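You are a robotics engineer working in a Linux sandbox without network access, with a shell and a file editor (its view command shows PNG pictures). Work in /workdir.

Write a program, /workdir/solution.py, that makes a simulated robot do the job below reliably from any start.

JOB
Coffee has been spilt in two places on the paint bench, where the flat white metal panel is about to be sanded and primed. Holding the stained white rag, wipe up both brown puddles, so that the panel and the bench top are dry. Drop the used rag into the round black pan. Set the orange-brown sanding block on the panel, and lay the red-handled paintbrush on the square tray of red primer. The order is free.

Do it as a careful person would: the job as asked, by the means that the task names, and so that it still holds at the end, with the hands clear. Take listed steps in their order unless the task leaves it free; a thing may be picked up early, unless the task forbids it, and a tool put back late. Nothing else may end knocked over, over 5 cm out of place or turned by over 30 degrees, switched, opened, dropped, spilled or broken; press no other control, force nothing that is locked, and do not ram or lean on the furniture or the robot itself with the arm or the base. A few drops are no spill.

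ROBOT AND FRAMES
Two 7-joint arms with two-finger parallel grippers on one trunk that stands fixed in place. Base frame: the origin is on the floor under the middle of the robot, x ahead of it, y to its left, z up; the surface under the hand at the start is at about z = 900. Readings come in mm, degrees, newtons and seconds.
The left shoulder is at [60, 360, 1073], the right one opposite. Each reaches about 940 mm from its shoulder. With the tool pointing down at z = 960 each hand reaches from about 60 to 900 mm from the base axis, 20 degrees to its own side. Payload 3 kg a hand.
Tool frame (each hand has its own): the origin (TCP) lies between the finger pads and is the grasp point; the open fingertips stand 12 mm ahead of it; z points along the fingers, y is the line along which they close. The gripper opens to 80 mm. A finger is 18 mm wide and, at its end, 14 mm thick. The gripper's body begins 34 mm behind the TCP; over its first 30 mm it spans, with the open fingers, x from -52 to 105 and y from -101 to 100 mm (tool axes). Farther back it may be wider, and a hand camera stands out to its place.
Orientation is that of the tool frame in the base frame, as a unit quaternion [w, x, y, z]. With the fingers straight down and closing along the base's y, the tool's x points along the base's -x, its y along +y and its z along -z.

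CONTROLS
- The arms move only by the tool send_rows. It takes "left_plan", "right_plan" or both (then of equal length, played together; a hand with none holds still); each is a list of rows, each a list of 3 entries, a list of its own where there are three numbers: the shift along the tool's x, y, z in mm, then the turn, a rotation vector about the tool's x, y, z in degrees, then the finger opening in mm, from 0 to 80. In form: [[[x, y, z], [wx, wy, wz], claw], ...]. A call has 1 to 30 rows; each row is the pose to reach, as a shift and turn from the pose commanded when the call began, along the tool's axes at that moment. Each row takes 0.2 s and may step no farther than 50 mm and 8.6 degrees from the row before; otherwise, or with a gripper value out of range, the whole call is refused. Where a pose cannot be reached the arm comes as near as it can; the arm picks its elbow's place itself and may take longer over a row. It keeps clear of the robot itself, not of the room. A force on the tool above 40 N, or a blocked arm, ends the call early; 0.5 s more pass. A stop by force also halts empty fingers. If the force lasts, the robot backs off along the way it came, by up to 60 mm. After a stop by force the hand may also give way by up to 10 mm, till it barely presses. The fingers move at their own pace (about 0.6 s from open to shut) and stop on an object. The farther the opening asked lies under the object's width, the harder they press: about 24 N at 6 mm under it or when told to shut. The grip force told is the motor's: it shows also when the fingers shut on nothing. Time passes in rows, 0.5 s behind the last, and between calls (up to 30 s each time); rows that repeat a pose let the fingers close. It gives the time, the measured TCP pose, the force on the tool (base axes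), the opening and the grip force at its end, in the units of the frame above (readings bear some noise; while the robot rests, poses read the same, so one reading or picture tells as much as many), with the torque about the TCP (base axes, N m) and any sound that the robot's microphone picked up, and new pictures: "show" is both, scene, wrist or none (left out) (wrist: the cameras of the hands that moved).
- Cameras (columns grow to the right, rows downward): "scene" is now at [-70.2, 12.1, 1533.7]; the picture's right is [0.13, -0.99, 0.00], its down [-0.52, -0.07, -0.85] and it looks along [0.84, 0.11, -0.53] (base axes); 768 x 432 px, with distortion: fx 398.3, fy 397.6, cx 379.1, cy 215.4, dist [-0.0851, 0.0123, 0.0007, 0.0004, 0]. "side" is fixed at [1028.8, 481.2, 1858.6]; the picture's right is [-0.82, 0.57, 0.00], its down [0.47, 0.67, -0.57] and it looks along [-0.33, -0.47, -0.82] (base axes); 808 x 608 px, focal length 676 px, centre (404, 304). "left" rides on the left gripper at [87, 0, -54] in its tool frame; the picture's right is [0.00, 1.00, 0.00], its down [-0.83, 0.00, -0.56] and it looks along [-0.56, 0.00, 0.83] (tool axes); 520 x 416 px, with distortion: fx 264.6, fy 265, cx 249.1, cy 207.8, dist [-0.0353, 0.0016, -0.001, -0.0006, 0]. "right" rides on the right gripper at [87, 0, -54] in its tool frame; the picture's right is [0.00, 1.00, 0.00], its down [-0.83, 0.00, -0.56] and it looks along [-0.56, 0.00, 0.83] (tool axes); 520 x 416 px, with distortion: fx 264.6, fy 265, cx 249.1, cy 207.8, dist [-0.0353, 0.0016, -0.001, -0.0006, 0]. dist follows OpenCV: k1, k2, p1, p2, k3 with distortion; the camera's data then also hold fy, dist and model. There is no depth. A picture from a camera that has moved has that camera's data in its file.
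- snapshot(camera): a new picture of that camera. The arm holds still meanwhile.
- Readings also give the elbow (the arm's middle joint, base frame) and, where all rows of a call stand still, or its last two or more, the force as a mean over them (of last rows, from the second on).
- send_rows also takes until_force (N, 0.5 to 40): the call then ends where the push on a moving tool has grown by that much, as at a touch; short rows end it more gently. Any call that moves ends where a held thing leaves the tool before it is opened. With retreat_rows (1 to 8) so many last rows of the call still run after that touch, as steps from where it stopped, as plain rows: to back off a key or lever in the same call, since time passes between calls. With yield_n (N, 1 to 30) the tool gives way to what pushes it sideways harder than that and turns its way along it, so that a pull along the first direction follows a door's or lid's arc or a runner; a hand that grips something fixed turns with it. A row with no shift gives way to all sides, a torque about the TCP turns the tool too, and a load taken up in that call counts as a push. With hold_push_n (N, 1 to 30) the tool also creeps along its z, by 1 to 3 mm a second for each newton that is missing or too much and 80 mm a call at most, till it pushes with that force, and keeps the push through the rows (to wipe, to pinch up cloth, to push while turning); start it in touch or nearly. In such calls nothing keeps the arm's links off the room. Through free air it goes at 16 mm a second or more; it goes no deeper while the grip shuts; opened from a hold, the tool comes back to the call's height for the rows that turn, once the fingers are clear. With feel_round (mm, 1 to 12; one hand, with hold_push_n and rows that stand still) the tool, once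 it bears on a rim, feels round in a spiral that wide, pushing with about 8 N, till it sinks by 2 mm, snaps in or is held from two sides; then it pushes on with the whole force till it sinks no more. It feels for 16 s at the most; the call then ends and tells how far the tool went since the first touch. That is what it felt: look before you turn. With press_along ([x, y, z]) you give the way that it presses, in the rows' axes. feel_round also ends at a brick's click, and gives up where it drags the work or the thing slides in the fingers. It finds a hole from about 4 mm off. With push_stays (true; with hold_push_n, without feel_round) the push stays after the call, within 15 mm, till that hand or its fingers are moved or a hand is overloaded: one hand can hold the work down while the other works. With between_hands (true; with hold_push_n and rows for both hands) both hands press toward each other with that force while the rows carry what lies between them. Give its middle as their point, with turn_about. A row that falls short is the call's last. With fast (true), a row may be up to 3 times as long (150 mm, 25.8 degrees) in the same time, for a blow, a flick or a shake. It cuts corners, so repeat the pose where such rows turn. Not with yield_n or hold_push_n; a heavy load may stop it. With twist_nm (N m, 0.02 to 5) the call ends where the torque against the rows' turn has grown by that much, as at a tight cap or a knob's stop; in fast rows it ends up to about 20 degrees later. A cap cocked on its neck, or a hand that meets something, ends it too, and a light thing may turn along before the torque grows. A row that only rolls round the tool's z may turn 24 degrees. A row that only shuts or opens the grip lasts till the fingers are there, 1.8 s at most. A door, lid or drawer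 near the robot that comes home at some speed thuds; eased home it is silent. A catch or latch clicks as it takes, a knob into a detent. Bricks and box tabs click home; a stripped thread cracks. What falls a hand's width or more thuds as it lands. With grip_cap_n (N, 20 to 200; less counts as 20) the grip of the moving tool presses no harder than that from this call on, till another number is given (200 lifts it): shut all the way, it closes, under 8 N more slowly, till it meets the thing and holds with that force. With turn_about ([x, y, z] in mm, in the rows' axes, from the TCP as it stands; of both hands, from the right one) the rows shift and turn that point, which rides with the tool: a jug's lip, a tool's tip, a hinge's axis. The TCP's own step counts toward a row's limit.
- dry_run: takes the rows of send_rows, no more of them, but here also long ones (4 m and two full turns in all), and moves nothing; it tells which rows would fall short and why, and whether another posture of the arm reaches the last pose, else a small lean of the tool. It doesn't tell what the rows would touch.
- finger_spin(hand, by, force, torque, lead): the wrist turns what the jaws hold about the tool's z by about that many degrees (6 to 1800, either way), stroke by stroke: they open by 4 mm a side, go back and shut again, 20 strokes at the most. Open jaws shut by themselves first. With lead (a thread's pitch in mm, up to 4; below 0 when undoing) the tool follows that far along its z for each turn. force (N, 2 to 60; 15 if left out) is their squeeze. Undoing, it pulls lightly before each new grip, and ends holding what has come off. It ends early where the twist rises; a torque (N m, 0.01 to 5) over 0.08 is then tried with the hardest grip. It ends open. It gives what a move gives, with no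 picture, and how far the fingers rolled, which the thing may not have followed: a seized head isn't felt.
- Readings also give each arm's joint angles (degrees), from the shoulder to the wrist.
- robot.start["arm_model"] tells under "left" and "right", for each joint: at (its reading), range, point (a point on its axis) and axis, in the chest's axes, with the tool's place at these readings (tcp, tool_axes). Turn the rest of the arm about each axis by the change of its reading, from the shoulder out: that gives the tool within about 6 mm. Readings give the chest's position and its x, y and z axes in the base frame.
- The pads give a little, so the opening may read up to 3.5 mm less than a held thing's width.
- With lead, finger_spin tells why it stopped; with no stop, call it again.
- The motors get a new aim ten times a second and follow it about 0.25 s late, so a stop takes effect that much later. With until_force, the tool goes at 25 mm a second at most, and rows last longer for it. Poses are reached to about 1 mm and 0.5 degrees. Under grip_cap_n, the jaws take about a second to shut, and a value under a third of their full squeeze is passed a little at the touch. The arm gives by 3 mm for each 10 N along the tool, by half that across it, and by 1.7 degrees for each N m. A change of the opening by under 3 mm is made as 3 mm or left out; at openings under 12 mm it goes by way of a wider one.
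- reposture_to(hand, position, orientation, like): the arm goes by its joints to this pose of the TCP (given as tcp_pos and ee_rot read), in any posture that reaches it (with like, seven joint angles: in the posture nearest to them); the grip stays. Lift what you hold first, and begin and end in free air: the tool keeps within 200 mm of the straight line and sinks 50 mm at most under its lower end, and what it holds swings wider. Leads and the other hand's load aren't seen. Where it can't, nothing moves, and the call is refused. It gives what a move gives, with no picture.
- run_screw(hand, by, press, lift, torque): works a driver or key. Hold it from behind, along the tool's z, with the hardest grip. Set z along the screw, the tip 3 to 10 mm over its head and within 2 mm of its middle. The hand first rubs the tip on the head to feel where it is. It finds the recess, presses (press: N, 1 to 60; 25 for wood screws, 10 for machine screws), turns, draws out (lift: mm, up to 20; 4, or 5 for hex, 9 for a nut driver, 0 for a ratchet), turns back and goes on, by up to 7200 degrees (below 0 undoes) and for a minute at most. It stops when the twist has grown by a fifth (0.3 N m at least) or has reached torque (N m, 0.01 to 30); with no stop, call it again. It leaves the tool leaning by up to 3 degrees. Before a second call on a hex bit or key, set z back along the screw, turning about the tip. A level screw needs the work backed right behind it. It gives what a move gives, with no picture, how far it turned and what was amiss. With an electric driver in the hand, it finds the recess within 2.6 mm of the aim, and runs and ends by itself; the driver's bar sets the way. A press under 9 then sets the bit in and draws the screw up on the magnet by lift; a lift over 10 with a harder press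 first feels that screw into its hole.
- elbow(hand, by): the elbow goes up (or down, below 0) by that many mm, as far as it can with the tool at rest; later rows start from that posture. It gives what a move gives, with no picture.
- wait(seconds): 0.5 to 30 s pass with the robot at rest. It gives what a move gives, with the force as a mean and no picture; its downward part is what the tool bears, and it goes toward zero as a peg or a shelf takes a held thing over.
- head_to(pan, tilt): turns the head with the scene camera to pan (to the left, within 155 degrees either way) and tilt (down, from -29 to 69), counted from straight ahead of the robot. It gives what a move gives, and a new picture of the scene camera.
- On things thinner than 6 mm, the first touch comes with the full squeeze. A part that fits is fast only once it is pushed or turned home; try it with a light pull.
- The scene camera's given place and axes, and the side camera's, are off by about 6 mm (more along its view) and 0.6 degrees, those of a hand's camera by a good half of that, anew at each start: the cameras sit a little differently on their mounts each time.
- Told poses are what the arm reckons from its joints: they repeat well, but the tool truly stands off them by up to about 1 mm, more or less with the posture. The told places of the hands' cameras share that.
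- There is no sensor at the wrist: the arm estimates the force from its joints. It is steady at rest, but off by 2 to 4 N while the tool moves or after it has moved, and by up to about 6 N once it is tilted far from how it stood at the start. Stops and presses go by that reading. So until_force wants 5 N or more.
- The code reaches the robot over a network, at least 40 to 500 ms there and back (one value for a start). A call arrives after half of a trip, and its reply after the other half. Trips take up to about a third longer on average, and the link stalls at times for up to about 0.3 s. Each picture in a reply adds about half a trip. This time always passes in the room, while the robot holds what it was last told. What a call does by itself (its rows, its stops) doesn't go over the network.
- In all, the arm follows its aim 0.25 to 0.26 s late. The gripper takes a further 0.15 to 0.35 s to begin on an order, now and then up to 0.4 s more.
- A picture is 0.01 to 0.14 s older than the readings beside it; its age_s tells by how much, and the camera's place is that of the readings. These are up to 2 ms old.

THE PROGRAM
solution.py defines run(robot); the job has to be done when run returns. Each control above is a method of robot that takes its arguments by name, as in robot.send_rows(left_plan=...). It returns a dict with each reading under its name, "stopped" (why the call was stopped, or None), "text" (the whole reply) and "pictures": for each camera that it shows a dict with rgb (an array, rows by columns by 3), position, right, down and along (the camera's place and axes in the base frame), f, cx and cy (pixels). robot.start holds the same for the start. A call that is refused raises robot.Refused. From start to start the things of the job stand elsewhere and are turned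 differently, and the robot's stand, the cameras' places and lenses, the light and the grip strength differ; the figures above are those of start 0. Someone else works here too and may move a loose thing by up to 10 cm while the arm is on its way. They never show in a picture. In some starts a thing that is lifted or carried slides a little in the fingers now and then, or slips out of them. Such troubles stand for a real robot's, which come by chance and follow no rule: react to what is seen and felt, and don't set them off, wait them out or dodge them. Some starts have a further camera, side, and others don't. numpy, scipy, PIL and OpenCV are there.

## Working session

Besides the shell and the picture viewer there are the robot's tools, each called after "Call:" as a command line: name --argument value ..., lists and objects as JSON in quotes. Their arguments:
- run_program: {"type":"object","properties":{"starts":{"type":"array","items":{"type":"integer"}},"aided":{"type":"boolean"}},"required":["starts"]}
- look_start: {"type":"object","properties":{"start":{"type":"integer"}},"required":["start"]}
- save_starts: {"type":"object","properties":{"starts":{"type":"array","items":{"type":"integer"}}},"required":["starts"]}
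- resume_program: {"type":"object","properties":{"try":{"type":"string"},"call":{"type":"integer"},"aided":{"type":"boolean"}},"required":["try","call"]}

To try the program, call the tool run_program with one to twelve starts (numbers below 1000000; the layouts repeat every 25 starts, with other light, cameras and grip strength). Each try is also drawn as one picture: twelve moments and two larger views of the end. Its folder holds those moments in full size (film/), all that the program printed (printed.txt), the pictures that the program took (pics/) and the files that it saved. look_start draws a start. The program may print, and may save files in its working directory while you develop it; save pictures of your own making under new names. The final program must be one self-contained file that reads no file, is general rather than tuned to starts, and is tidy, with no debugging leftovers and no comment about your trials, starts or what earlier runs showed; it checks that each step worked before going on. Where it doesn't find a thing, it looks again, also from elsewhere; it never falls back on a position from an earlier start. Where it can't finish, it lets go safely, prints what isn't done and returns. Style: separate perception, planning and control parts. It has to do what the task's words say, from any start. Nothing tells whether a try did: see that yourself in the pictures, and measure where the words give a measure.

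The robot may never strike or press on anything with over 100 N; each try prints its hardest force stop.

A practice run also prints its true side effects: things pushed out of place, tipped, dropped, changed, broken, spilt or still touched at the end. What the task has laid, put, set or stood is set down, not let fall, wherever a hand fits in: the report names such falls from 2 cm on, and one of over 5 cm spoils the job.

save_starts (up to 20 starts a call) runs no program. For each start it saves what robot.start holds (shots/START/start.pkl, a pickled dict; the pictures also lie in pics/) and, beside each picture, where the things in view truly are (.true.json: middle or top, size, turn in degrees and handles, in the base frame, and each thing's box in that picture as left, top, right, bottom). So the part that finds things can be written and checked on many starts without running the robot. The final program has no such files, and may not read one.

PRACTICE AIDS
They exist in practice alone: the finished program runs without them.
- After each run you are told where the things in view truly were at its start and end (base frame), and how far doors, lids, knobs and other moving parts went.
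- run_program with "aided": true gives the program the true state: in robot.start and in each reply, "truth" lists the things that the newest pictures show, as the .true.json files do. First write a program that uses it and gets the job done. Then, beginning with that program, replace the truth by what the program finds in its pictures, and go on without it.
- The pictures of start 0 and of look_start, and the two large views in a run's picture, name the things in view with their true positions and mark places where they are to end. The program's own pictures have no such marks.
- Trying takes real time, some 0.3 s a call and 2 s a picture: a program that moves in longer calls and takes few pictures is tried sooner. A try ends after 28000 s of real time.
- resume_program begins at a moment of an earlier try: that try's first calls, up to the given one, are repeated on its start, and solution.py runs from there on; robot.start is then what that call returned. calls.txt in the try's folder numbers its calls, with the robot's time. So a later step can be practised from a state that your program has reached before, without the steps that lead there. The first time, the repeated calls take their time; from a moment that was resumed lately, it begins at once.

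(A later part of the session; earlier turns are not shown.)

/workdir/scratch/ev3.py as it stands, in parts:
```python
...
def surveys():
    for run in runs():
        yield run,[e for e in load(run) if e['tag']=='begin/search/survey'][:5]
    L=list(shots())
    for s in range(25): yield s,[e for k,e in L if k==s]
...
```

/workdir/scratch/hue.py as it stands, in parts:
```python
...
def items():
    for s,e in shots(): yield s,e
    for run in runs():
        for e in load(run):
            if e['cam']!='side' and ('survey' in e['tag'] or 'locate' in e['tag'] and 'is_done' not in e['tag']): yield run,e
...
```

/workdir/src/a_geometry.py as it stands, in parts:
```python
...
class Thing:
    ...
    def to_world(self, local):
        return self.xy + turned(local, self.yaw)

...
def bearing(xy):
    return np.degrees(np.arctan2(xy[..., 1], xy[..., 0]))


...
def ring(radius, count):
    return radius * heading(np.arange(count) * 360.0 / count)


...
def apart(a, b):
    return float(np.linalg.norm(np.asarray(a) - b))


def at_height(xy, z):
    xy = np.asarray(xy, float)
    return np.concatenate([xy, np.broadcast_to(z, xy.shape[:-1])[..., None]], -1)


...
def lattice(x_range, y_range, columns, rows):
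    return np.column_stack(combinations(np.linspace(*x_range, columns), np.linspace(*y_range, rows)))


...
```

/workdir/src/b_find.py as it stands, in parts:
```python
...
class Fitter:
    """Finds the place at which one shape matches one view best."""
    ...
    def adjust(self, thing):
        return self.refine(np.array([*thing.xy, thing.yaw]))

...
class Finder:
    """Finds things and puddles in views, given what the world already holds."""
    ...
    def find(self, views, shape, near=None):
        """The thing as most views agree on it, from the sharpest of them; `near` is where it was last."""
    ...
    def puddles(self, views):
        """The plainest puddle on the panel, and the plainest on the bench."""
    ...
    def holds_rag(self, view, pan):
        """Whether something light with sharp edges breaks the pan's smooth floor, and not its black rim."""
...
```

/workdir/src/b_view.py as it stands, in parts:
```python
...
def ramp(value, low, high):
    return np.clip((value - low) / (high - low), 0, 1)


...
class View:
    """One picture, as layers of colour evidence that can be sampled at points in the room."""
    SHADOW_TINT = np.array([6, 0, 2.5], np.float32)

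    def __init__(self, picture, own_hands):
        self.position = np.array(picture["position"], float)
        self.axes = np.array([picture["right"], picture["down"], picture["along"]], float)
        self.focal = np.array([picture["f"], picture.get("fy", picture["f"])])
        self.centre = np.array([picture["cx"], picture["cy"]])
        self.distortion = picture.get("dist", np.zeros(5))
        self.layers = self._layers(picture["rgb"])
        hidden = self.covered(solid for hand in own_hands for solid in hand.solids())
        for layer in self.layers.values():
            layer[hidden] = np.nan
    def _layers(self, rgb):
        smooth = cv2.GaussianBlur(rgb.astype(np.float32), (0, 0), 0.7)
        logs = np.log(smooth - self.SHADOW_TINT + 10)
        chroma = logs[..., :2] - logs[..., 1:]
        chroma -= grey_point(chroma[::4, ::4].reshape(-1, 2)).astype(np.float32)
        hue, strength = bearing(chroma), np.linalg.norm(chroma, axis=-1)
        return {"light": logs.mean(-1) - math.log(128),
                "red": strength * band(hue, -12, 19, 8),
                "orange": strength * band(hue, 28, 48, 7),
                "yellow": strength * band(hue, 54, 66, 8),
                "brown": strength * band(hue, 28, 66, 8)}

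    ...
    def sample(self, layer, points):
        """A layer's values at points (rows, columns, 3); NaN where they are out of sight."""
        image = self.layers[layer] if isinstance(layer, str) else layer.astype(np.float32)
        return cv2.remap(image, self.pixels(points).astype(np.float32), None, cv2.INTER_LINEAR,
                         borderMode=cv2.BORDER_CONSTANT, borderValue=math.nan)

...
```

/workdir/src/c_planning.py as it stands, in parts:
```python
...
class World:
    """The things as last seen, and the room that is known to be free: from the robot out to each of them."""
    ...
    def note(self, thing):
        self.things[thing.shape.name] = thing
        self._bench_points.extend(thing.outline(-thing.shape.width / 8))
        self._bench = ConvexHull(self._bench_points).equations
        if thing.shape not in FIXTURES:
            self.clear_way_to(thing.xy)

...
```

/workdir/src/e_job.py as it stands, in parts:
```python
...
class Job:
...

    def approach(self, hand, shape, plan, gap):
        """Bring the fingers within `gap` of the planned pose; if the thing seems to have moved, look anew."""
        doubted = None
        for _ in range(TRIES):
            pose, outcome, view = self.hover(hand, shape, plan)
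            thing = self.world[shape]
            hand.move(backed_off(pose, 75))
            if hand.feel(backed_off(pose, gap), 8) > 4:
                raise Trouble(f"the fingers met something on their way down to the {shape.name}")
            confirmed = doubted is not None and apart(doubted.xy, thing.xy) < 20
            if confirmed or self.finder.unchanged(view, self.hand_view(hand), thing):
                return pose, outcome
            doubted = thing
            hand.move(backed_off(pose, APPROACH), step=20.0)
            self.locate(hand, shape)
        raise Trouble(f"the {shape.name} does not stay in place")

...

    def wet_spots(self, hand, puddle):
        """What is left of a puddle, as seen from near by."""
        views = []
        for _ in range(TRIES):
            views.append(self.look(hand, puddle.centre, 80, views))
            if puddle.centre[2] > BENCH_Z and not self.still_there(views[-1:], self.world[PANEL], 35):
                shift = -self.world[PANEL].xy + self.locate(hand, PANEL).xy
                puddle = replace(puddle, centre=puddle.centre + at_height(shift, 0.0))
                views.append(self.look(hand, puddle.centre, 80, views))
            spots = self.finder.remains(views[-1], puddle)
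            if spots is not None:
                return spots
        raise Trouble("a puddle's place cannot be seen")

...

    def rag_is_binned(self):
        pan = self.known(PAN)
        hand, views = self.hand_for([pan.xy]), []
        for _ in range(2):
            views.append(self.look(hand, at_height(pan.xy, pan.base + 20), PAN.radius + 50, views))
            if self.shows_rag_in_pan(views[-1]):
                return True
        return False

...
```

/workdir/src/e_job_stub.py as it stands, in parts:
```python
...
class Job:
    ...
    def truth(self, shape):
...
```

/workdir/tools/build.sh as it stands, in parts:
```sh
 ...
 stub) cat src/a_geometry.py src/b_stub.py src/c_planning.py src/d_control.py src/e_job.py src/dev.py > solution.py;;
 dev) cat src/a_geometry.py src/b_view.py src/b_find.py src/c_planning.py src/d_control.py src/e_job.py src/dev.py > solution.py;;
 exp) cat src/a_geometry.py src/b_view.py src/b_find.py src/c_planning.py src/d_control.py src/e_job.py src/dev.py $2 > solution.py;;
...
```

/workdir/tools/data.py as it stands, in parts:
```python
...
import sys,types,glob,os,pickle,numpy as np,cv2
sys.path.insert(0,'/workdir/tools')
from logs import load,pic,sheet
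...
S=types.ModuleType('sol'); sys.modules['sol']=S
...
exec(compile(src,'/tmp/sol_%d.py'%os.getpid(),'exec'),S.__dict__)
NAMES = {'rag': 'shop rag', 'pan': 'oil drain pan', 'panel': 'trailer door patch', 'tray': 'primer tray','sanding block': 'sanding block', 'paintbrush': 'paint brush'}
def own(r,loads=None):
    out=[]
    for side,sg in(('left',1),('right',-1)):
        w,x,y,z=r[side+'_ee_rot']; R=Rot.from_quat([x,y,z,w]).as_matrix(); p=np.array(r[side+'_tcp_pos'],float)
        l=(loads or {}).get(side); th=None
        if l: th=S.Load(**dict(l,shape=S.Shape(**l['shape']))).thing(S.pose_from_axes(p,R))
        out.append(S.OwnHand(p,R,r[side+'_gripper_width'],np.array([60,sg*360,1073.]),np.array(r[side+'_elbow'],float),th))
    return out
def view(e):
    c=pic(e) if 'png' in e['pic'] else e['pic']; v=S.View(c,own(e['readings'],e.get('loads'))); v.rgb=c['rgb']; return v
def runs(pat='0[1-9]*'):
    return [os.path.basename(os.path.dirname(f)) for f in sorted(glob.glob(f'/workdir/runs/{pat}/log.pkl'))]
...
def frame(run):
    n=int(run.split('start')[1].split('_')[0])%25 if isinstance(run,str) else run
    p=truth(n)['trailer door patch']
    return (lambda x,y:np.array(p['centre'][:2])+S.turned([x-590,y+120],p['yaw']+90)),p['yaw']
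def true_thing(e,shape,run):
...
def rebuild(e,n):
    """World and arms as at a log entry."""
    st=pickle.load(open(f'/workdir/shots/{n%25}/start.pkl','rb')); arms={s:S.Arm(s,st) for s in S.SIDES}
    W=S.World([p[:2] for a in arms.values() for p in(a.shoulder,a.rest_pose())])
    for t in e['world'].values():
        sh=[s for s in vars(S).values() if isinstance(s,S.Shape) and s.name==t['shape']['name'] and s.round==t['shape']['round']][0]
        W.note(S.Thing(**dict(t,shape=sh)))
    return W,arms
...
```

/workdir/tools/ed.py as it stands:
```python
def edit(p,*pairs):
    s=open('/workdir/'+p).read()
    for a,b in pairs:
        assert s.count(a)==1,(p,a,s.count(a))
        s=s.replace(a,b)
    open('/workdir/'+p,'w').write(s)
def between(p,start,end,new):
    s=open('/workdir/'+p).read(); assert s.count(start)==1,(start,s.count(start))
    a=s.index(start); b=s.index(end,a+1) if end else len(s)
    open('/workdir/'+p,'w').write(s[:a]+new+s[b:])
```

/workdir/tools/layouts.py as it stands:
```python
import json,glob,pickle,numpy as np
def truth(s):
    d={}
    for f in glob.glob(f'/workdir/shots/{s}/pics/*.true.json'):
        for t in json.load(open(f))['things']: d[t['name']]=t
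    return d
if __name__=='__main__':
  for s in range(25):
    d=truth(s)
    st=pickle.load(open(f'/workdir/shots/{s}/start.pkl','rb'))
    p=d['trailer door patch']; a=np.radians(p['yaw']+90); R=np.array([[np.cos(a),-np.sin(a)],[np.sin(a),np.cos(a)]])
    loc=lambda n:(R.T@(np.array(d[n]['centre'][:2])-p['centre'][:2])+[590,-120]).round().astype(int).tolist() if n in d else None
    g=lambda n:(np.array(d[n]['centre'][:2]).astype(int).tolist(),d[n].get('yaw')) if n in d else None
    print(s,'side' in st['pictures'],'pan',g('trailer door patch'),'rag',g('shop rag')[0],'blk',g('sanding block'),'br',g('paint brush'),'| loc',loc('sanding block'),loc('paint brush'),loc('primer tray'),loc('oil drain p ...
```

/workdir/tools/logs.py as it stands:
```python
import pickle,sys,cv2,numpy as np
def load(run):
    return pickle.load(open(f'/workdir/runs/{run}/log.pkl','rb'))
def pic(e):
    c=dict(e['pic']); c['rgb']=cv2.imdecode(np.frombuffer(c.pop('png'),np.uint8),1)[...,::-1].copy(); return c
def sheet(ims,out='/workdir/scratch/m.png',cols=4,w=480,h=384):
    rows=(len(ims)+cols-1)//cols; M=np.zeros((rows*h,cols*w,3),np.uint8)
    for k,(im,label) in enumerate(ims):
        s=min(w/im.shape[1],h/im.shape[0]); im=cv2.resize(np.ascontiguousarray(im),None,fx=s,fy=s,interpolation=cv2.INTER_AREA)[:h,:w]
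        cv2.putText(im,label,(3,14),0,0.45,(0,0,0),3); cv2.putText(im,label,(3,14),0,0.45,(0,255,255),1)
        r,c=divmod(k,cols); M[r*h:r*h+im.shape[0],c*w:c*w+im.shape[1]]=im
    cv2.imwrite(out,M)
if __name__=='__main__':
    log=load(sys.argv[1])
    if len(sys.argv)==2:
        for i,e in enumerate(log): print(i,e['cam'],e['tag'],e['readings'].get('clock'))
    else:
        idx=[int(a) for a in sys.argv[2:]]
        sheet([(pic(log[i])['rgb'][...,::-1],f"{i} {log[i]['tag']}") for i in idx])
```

View /workdir/scratch/m.png

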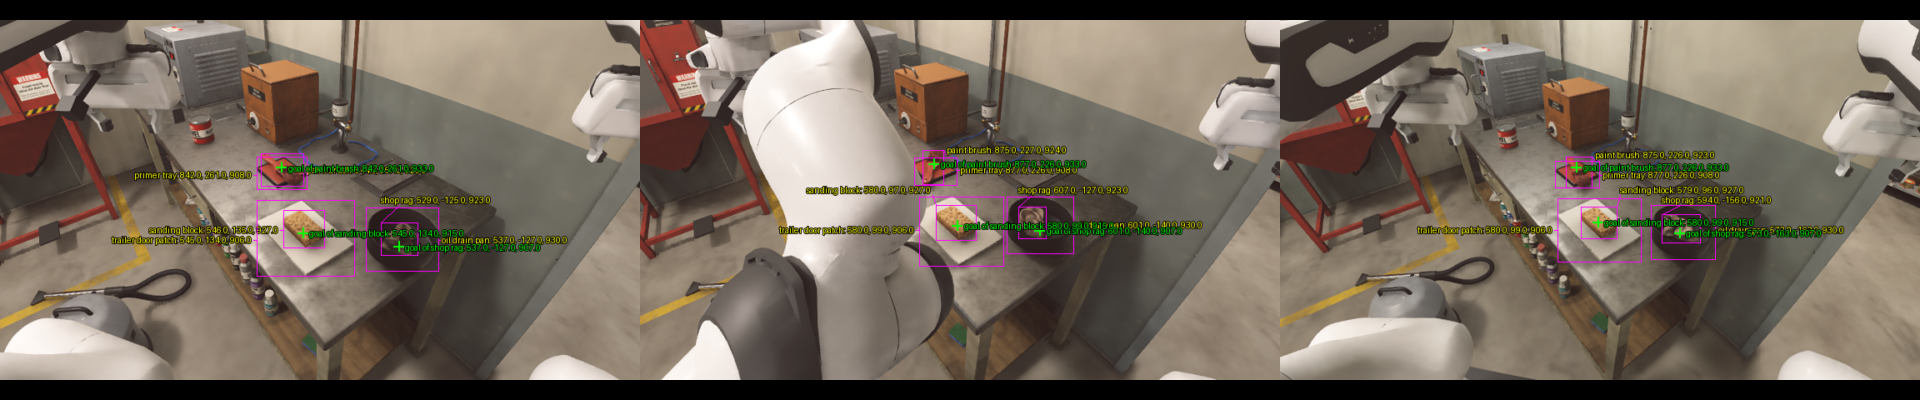

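```bash
cd /workdir && cat > scratch/ev11.py <<'E'
"""Near views under other exposures: ev11.py target_mean [cast]"""
import sys,time,collections; sys.path.insert(0,'/workdir/tools')
from data import *
import data
np.set_printoptions(precision=2,suppress=True,linewidth=200)
target=float(sys.argv[1]); cast=np.exp(np.array(eval(sys.argv[2]))) if len(sys.argv)>2 else np.ones(3)
pat=sys.argv[3] if len(sys.argv)>3 else '01[1-3]*'
SH=[[60,360],[60,-360]]
def gview(e,g):
    c=pic(e); c['rgb']=np.clip(c['rgb']*g*cast,0,255).astype(np.uint8)
    v=S.View(c,own(e['readings'],e.get('loads'))); v.rgb=c['rgb']; return v
res=collections.defaultdict(list); bad=[]
for run in runs(pat):
    log=load(run); n=int(run.split('start')[1])
    first={}
    for e in log:
        if e['cam'] not in first: first[e['cam']]=pic(e)['rgb'].mean()
    gain={k:(target/m if target else 1) for k,m in first.items()}
    es=[e for e in log if e['tag']=='begin/search/survey'][:5]
    views=[gview(e,gain[e['cam']]) for e in es]; W=S.World(SH); F=S.Finder(W,SH)
    for sh in (S.PANEL,S.TRAY,S.PAN,S.RAG,S.BLOCK,S.BRUSH,S.MIXER,S.CAN):
        th=F.find(views,sh); t=true_thing(es[-1],sh,run)
        if th: W.note(th)
        if t is not None:
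            err=999 if th is None else S.apart(th.xy,t.xy); res['survey '+sh.name].append(err)
            if err>60: bad.append((run,'survey',sh.name,round(err)))
    if S.PANEL in W:
        loc,_=frame(run); ps=F.puddles(views)
        res['puddles'].append(max([S.apart(p.centre[:2],loc(590,-120) if p.centre[2]>905 else loc(790,-20)) for p in ps]) if len(ps)==2 else 999)
        if res['puddles'][-1]>60: bad.append((run,'puddles',len(ps)))
    seen=collections.Counter()
    for i,e in enumerate(log):
        last=e['tag'].split('/')[-1]
        if e['cam']=='scene': continue
        W,_=rebuild(e,n); F=S.Finder(W,SH)
        if last.startswith(('locate:','hover:','approach:')) and not last.startswith('approach'):
            name=last.split(':')[1]; sh=[s for s in (S.PANEL,S.TRAY,S.PAN,S.RAG,S.BLOCK,S.BRUSH) if s.name==name][0]
            if sh not in W or NAMES[name] not in e['now'] or W[sh].shape is not sh: continue
            key=last+(' check' if 'check' in e['tag'] else ''); seen[key]+=1
            if seen[key]>2: continue
            t=true_thing(e,sh,run)
            if S.apart(t.xy,W[sh].xy)>60: continue
            v=gview(e,gain[e['cam']]); th=F.find([v],sh,W[sh]); err=999 if th is None else S.apart(th.xy,t.xy)
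            res[key].append(err)
            if err>25: bad.append((run,i,key,round(err)))
        elif last=='wet_spots' and 'puddles' in e: pass
        elif last=='rag_is_binned' and S.PAN in W and 'shop rag' in e['truths']:
            v=gview(e,gain[e['cam']]); th=F.find([v],S.PAN,W[S.PAN]) or W[S.PAN]
            inside=S.apart(e['truths']['shop rag']['centre'][:2],e['truths']['oil drain pan']['centre'][:2])<60
            ok=F.holds_rag(v,th)==inside; res['holds'].append(0 if ok else 999)
            if not ok: bad.append((run,i,'holds',inside))
for k in sorted(res):
    a=np.array(res[k]); g=a[a<999]; print('%-32s n=%3d miss=%2d  med %.0f p90 %.0f max %.0f'%(k,len(a),(a==999).sum(),*(np.percentile(g,[50,90,100]) if len(g) else (0,0,0))))
for b in bad: print(b)
E
export OMP_NUM_THREADS=1; (time python3 scratch/ev11.py 165 > scratch/o165.txt 2>&1) 2>&1 | grep real & python3 scratch/ev11.py 78 > scratch/o78.txt 2>&1; wait; cat scratch/o165.txt; echo; cat scratch/o78.txt
```

```text
real	2m31.824s
locate:paintbrush                n= 26 miss= 0  med 5 p90 8 max 11
locate:pan                       n= 14 miss= 0  med 4 p90 8 max 9
locate:panel                     n= 26 miss= 0  med 3 p90 6 max 12
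locate:rag                       n= 18 miss= 0  med 11 p90 16 max 18
locate:sanding block             n= 25 miss=24  med 2 p90 2 max 2
locate:tray                      n= 26 miss= 0  med 3 p90 5 max 24
puddles                          n= 16 miss= 2  med 12 p90 21 max 28
survey paint can                 n= 16 miss= 1  med 13 p90 38 max 56
survey paint mixer               n= 16 miss= 0  med 12 p90 38 max 62
survey paintbrush                n= 16 miss= 0  med 7 p90 11 max 19
survey pan                       n= 16 miss= 0  med 5 p90 15 max 22
survey panel                     n= 16 miss= 0  med 6 p90 15 max 20
survey rag                       n= 16 miss= 0  med 10 p90 20 max 23
survey sanding block             n= 16 miss= 4  med 613 p90 923 max 943
survey tray                      n= 16 miss= 0  med 7 p90 21 max 25
('011_start26', 'survey', 'sanding block', 999)
('011_start26', 19, 'locate:sanding block', 999)
('011_start26', 24, 'locate:sanding block', 999)
('011_start28', 'survey', 'sanding block', 940)
('011_start28', 19, 'locate:sanding block', 999)
('011_start28', 21, 'locate:sanding block', 999)
('011_start30', 'survey', 'sanding block', 538)
('011_start30', 'survey', 'paint mixer', 62)
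('011_start30', 19, 'locate:sanding block', 999)
('011_start30', 24, 'locate:sanding block', 999)
('011_start31', 'survey', 'sanding block', 607)
('011_start31', 19, 'locate:sanding block', 999)
('011_start31', 28, 'locate:sanding block', 999)
('011_start33', 'survey', 'sanding block', 583)
('011_start33', 19, 'locate:sanding block', 999)
('011_start33', 21, 'locate:sanding block', 999)
('011_start35', 'survey', 'sanding block', 999)
('011_start35', 'puddles', 1)
('011_start35', 19, 'locate:sanding block', 999)
('011_start35', 21, 'locate:sanding block', 999)
('011_start36', 'survey', 'sanding block', 638)
('011_start36', 19, 'locate:sanding block', 999)
('011_start36', 21, 'locate:sanding block', 999)
('011_start39', 'survey', 'sanding block', 771)
('011_start39', 19, 'locate:sanding block', 999)
('011_start39', 21, 'locate:sanding block', 999)
('011_start41', 'survey', 'sanding block', 602)
('011_start41', 19, 'locate:sanding block', 999)
('011_start41', 24, 'locate:sanding block', 999)
('011_start42', 'survey', 'sanding block', 618)
('011_start42', 30, 'locate:sanding block', 999)
('011_start42', 39, 'locate:sanding block', 999)
('012_start50', 'survey', 'sanding block', 547)
('012_start50', 'puddles', 1)
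('012_start50', 25, 'locate:sanding block', 999)
('012_start50', 30, 'locate:sanding block', 999)
('012_start57', 'survey', 'sanding block', 999)
('012_start57', 'survey', 'paint can', 999)
('012_start57', 27, 'locate:sanding block', 999)
('012_start73', 'survey', 'sanding block', 999)
('012_start73', 26, 'locate:sanding block', 999)
('013_start51', 'survey', 'sanding block', 642)
('013_start53', 'survey', 'sanding block', 943)
('013_start82', 'survey', 'paint can', 2071)

locate:paintbrush                n= 26 miss= 0  med 5 p90 6 max 10
locate:pan                       n= 14 miss= 0  med 4 p90 7 max 9
locate:panel                     n= 26 miss= 1  med 2 p90 6 max 10
locate:rag                       n= 18 miss= 5  med 11 p90 12 max 13
locate:sanding block             n= 25 miss= 0  med 3 p90 5 max 10
locate:tray                      n= 26 miss= 0  med 3 p90 6 max 7
puddles                          n= 16 miss= 0  med 10 p90 21 max 28
survey paint can                 n= 16 miss= 1  med 15 p90 38 max 58
survey paint mixer               n= 16 miss= 0  med 13 p90 27 max 47
survey paintbrush                n= 16 miss= 0  med 5 p90 8 max 9
survey pan                       n= 16 miss= 0  med 5 p90 14 max 21
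survey panel                     n= 16 miss= 0  med 6 p90 9 max 12
survey rag                       n= 16 miss= 0  med 9 p90 21 max 25
survey sanding block             n= 16 miss= 0  med 6 p90 11 max 22
survey tray                      n= 16 miss= 0  med 6 p90 19 max 25
('011_start26', 9, 'locate:rag', 999)
('011_start28', 9, 'locate:rag', 999)
('011_start31', 9, 'locate:rag', 999)
('011_start41', 9, 'locate:rag', 999)
('012_start50', 9, 'locate:rag', 999)
('012_start57', 'survey', 'paint can', 999)
('012_start57', 25, 'locate:panel', 999)
('013_start82', 'survey', 'paint can', 2070)
```

```bash
cd /workdir && PYTHONPATH=tools python3 - <<'E'
from ed import *
edit('src/b_view.py',("""        hue, strength = bearing(chroma), np.linalg.norm(chroma, axis=-1)
""","""        hue, strength = bearing(chroma), np.linalg.norm(chroma, axis=-1)
        burnt_out = ramp(smooth[..., 0], 240, 252)
        hue -= burnt_out * np.clip(hue - 60, 0, 60)
"""))
E
cat > scratch/dbg.py <<'E'
import sys; sys.path.insert(0,'/workdir/tools')
from data import *
ims=[]
for run,i,t in (('011_start26',19,165),('011_start28',19,165),('011_start30',24,165),('011_start35',19,165),('011_start26',9,78),('011_start28',9,78),('012_start57',25,78),('012_start50',9,78)):
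    log=load(run); e=log[i]; m=[pic(x)['rgb'].mean() for x in log if x['cam']==e['cam']][0]
    c=pic(e); c['rgb']=np.clip(c['rgb']*(t/m),0,255).astype(np.uint8); v=S.View(c,own(e['readings'],e.get('loads')))
    sh=S.BLOCK if t>100 else S.PANEL if i==25 else S.RAG
    f=S.Fitter(v,sh,900.).adjust(true_thing(e,sh,run))
    ims.append((c['rgb'][...,::-1],f'{run} g{t/m:.2f} sc{f.score:.2f}'))
    L=np.nan_to_num(np.stack([v.layers[k] for k in('yellow','brown','red')],-1)); ims.append((np.clip(L*600,0,255).astype(np.uint8),''))
sheet(ims)
E
python3 scratch/dbg.py
```

```text
(no output)
```

View /workdir/scratch/m.png

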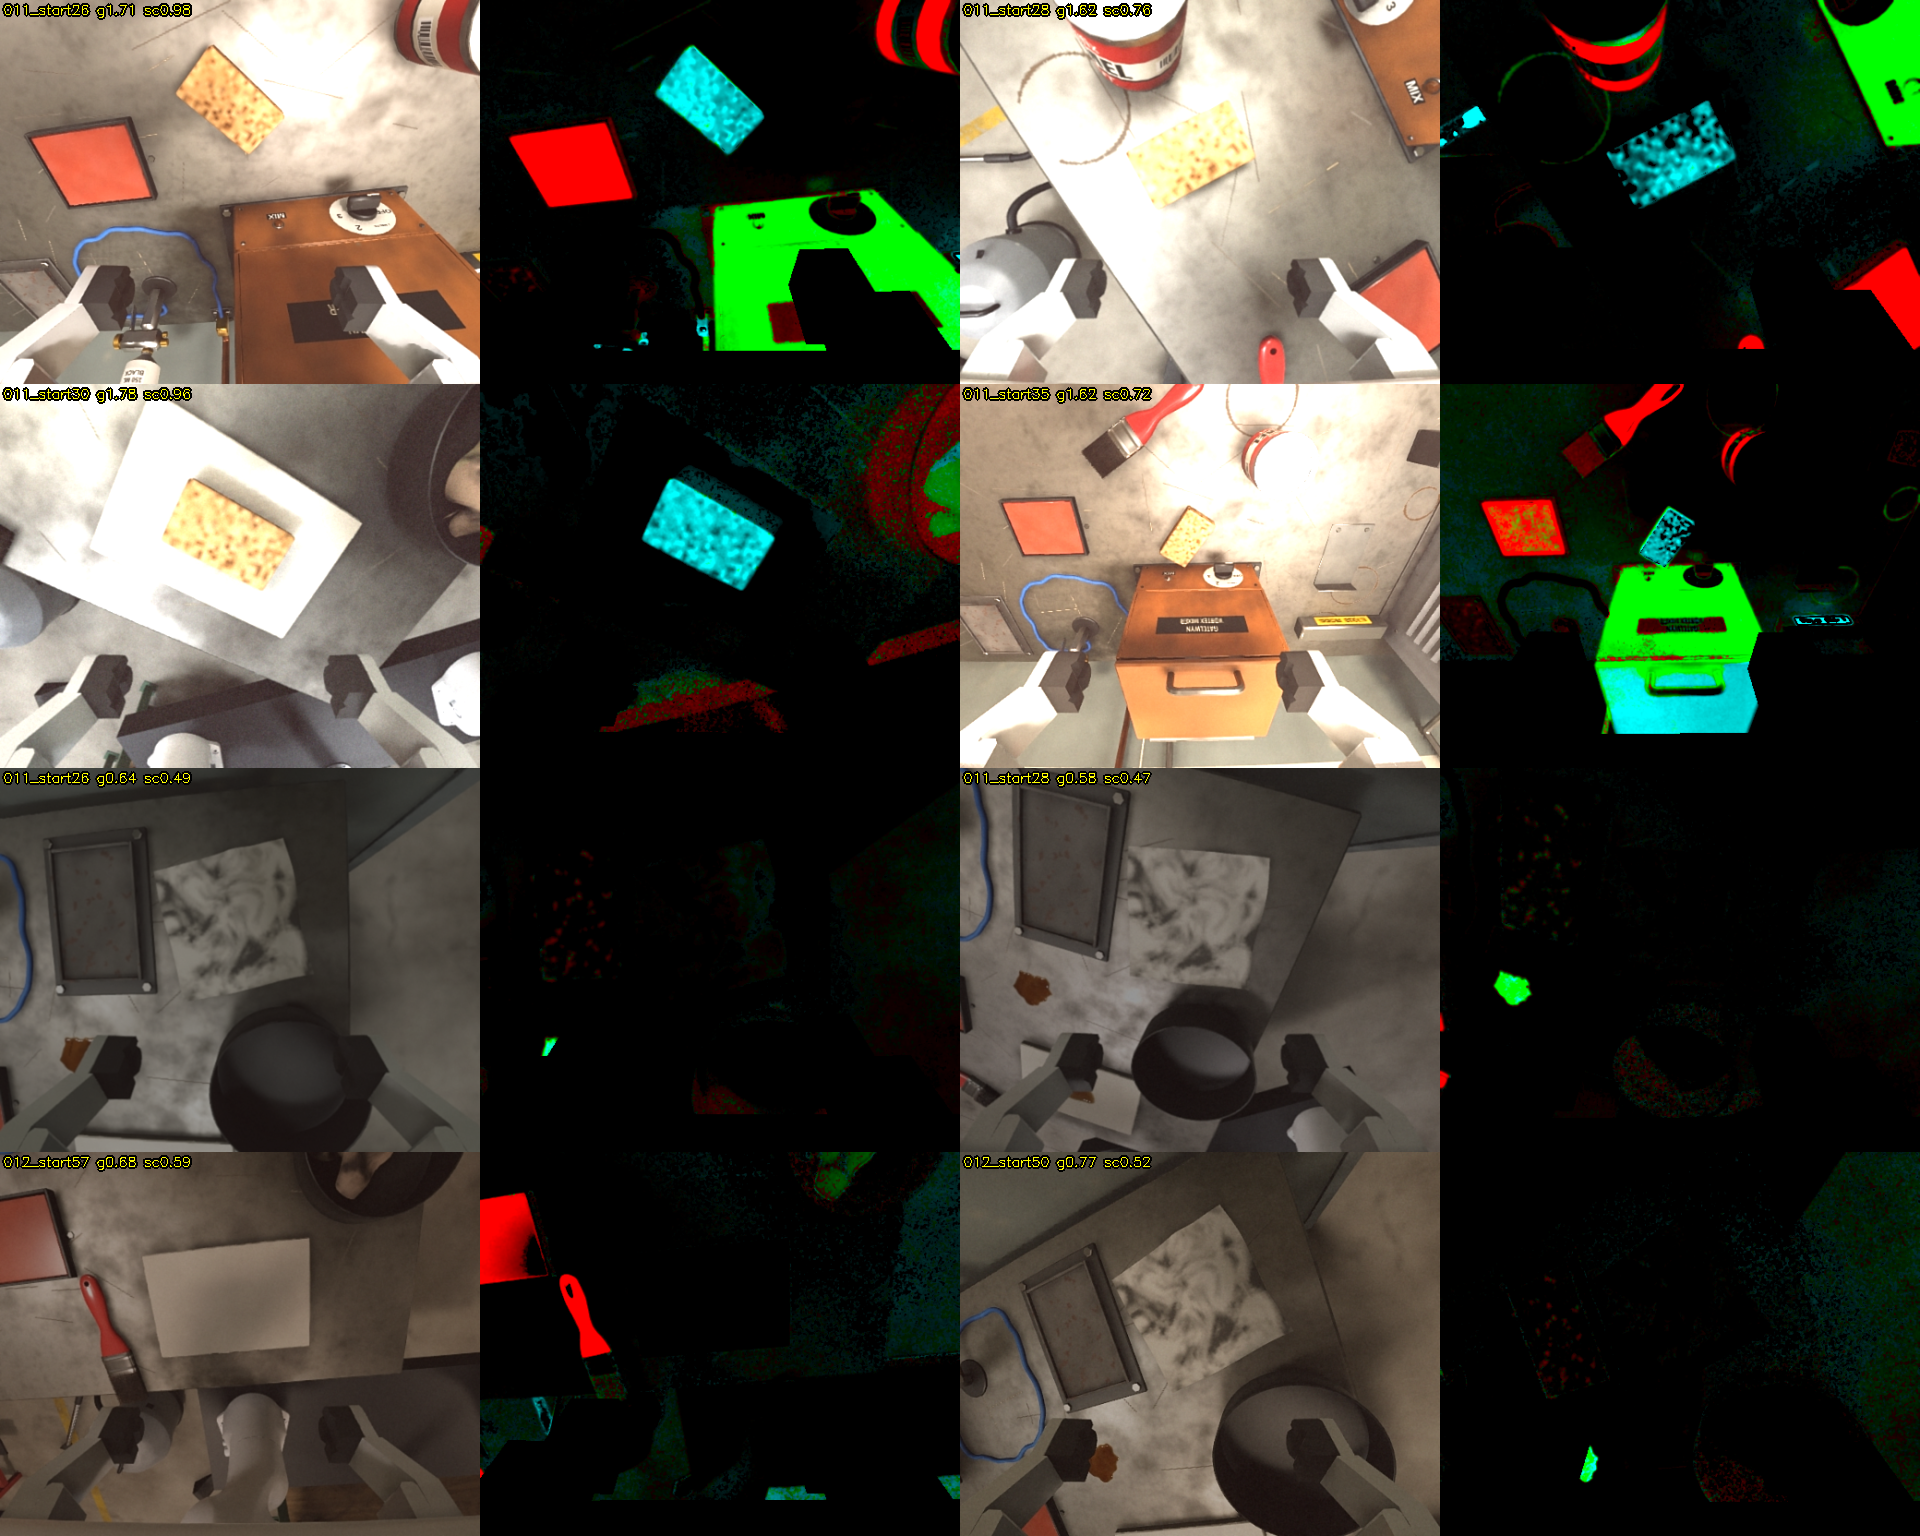

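```bash
cd /workdir && cat > scratch/dbg.py <<'E'
import sys,json; sys.path.insert(0,'/workdir/tools')
from data import *
np.set_printoptions(precision=2,suppress=True,linewidth=200)
rows={'panel':[],'rag':[],'pan':[]}
def add(v,e,run,rag=True):
    L=v.layers['light']; st=np.nanpercentile(L[::4,::4],[50,70,85])
    for k,sh,pts,h in(('panel',S.PANEL,S.lattice((-100,100),(-60,60),7,5),12),('rag',S.RAG,S.lattice((-60,60),(-60,60),7,7),2),('pan',S.PAN,S.ring(86,30),45)):
        if k=='rag' and not rag: continue
        t=true_thing(e,sh,run)
        if t is None: continue
        x=v.sample('light',S.at_height(t.to_world(pts),900+h)[None])
        if np.isfinite(x).mean()>.8: rows[k].append((np.nanmedian(x),*st))
for s in range(1000,1080):
    st=pickle.load(open(f'shots/{s}/start.pkl','rb'))
    for cam in('scene','left','right'):
        e=dict(cam=cam,pic=st['pictures'][cam],readings=st,truths=truth(s)); 
        try: add(view(e),e,s%25)
        except Exception as ex: pass
for run in runs('01[1-6]*'):
    log=load(run); fresh=True
    for e in log[::1]:
        if 'approach' in e['tag'] and 'rag' in e['tag'] and 'hover' not in e['tag']: fresh=False
        if e['tag'].split('/')[-1].startswith(('survey','locate','hover','rag_is','measure')): add(view(e),e,run,fresh)
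for k,a in rows.items():
    a=np.array(a); print(k,len(a),'refs',np.median(a[:,1:],0))
    for j in(1,2,3):
        for w in(0,.5,.75,1):
            if w==0 and j>1: continue
            x=a[:,0]-w*(a[:,j]-np.median(a[:,j])); print('  p',(50,70,85)[j-1],w,np.percentile(x,[0,1,5,50,95,99,100]),'sd %.3f'%x.std())
E
export OMP_NUM_THREADS=1; time python3 scratch/dbg.py
```

```text
panel 842 refs [-0.18  0.03  0.23]
  p 50 0 [-0.06  0.07  0.14  0.4   0.59  0.65  0.72] sd 0.139
  p 50 0.5 [-0.08  0.12  0.2   0.37  0.55  0.6   0.63] sd 0.121
  p 50 0.75 [-0.1   0.12  0.2   0.37  0.55  0.59  0.64] sd 0.121
  p 50 1 [-0.12  0.09  0.19  0.36  0.56  0.61  0.68] sd 0.127
  p 70 0.5 [-0.08  0.12  0.2   0.38  0.57  0.61  0.64] sd 0.120
  p 70 0.75 [-0.11  0.1   0.2   0.37  0.59  0.61  0.63] sd 0.122
  p 70 1 [-0.13  0.07  0.18  0.38  0.62  0.64  0.69] sd 0.131
  p 85 0.5 [-0.06  0.13  0.21  0.4   0.57  0.62  0.67] sd 0.118
  p 85 0.75 [-0.07  0.1   0.21  0.39  0.62  0.65  0.69] sd 0.122
  p 85 1 [-0.08  0.06  0.2   0.39  0.66  0.7   0.75] sd 0.135
rag 328 refs [-0.21 -0.01  0.2 ]
  p 50 0 [-0.11 -0.05  0.03  0.24  0.41  0.48  0.53] sd 0.113
  p 50 0.5 [-0.11 -0.05  0.08  0.24  0.35  0.39  0.4 ] sd 0.086
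  p 50 0.75 [-0.15 -0.05  0.1   0.24  0.34  0.37  0.39] sd 0.081
  p 50 1 [-0.19 -0.07  0.1   0.24  0.35  0.4   0.42] sd 0.082
  p 70 0.5 [-0.11 -0.04  0.07  0.23  0.34  0.38  0.4 ] sd 0.086
  p 70 0.75 [-0.15 -0.03  0.08  0.23  0.34  0.38  0.4 ] sd 0.086
  p 70 1 [-0.19 -0.05  0.04  0.23  0.35  0.41  0.44] sd 0.095
  p 85 0.5 [-0.1  -0.02  0.07  0.23  0.37  0.41  0.43] sd 0.092
  p 85 0.75 [-0.13 -0.02  0.07  0.22  0.39  0.43  0.45] sd 0.098
  p 85 1 [-0.16 -0.06  0.05  0.22  0.42  0.46  0.51] sd 0.114
pan 623 refs [-0.19  0.03  0.23]
  p 50 0 [-1.3  -1.21 -1.16 -1.03 -0.89 -0.8  -0.61] sd 0.089
  p 50 0.5 [-1.28 -1.19 -1.15 -1.03 -0.91 -0.81 -0.65] sd 0.082
  p 50 0.75 [-1.28 -1.22 -1.16 -1.02 -0.9  -0.77 -0.65] sd 0.091
  p 50 1 [-1.34 -1.25 -1.19 -1.01 -0.88 -0.74 -0.63] sd 0.108
  p 70 0.5 [-1.26 -1.21 -1.15 -1.03 -0.88 -0.8  -0.63] sd 0.088
  p 70 0.75 [-1.3  -1.22 -1.18 -1.02 -0.86 -0.77 -0.62] sd 0.103
  p 70 1 [-1.37 -1.25 -1.22 -1.03 -0.83 -0.76 -0.6 ] sd 0.124
  p 85 0.5 [-1.26 -1.19 -1.16 -1.02 -0.88 -0.78 -0.6 ] sd 0.092
  p 85 0.75 [-1.26 -1.22 -1.19 -1.02 -0.85 -0.76 -0.56] sd 0.110
  p 85 1 [-1.31 -1.28 -1.21 -1.01 -0.81 -0.73 -0.53] sd 0.134
real	0m42.022s
user	0m39.489s
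sys	0m2.401s
```

```bash
cd /workdir && PYTHONPATH=tools python3 - <<'E'
from ed import *
edit('src/b_view.py',("""        burnt_out = ramp(smooth[..., 0], 240, 252)
        hue -= burnt_out * np.clip(hue - 60, 0, 60)
        return {"light": logs.mean(-1) - math.log(128),
""","""        burnt_out = ramp(smooth[..., 0], 240, 252)
        hue -= burnt_out * np.clip(hue - 60, 0, 60)
        light = logs.mean(-1) - math.log(128)
        exposure = 0.6 * (np.median(light[::4, ::4]) - self.USUAL_LIGHT)
        return {"light": light - exposure,
"""),("""np.float32)

    def __init__(self, picture, own_hands)""","""np.float32)
    USUAL_LIGHT = -0.2

    def __init__(self, picture, own_hands)"""))
E
export OMP_NUM_THREADS=1; python3 scratch/ev11.py 158 > scratch/o165.txt 2>&1 & python3 scratch/ev11.py 78 > scratch/o78.txt 2>&1; wait; cat scratch/o165.txt; echo; cat scratch/o78.txt
```

```text
locate:paintbrush                n= 26 miss= 0  med 5 p90 7 max 11
locate:pan                       n= 14 miss= 0  med 4 p90 8 max 9
locate:panel                     n= 26 miss= 0  med 3 p90 6 max 12
locate:rag                       n= 18 miss= 0  med 11 p90 13 max 14
locate:sanding block             n= 25 miss= 0  med 3 p90 5 max 10
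locate:tray                      n= 26 miss= 0  med 3 p90 6 max 24
puddles                          n= 16 miss= 2  med 11 p90 21 max 28
survey paint can                 n= 16 miss= 1  med 13 p90 38 max 56
survey paint mixer               n= 16 miss= 0  med 13 p90 38 max 63
survey paintbrush                n= 16 miss= 0  med 4 p90 9 max 12
survey pan                       n= 16 miss= 0  med 5 p90 14 max 21
survey panel                     n= 16 miss= 0  med 6 p90 15 max 20
survey rag                       n= 16 miss= 0  med 10 p90 20 max 35
survey sanding block             n= 16 miss= 0  med 9 p90 26 max 52
survey tray                      n= 16 miss= 0  med 7 p90 21 max 25
('011_start30', 'survey', 'paint mixer', 63)
('011_start35', 'puddles', 1)
('012_start50', 'puddles', 1)
('012_start57', 'survey', 'paint can', 999)
('013_start82', 'survey', 'paint can', 2071)

locate:paintbrush                n= 26 miss= 0  med 5 p90 6 max 10
locate:pan                       n= 14 miss= 0  med 4 p90 7 max 9
locate:panel                     n= 26 miss= 0  med 2 p90 7 max 10
locate:rag                       n= 18 miss= 0  med 9 p90 12 max 13
locate:sanding block             n= 25 miss= 0  med 3 p90 5 max 10
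locate:tray                      n= 26 miss= 0  med 3 p90 6 max 7
puddles                          n= 16 miss= 0  med 13 p90 21 max 28
survey paint can                 n= 16 miss= 1  med 15 p90 38 max 58
survey paint mixer               n= 16 miss= 0  med 13 p90 27 max 47
survey paintbrush                n= 16 miss= 0  med 6 p90 8 max 9
survey pan                       n= 16 miss= 0  med 5 p90 14 max 21
survey panel                     n= 16 miss= 0  med 5 p90 8 max 9
survey rag                       n= 16 miss= 0  med 9 p90 21 max 28
survey sanding block             n= 16 miss= 0  med 6 p90 11 max 22
survey tray                      n= 16 miss= 0  med 6 p90 19 max 25
('012_start57', 'survey', 'paint can', 999)
('013_start82', 'survey', 'paint can', 2070)
```

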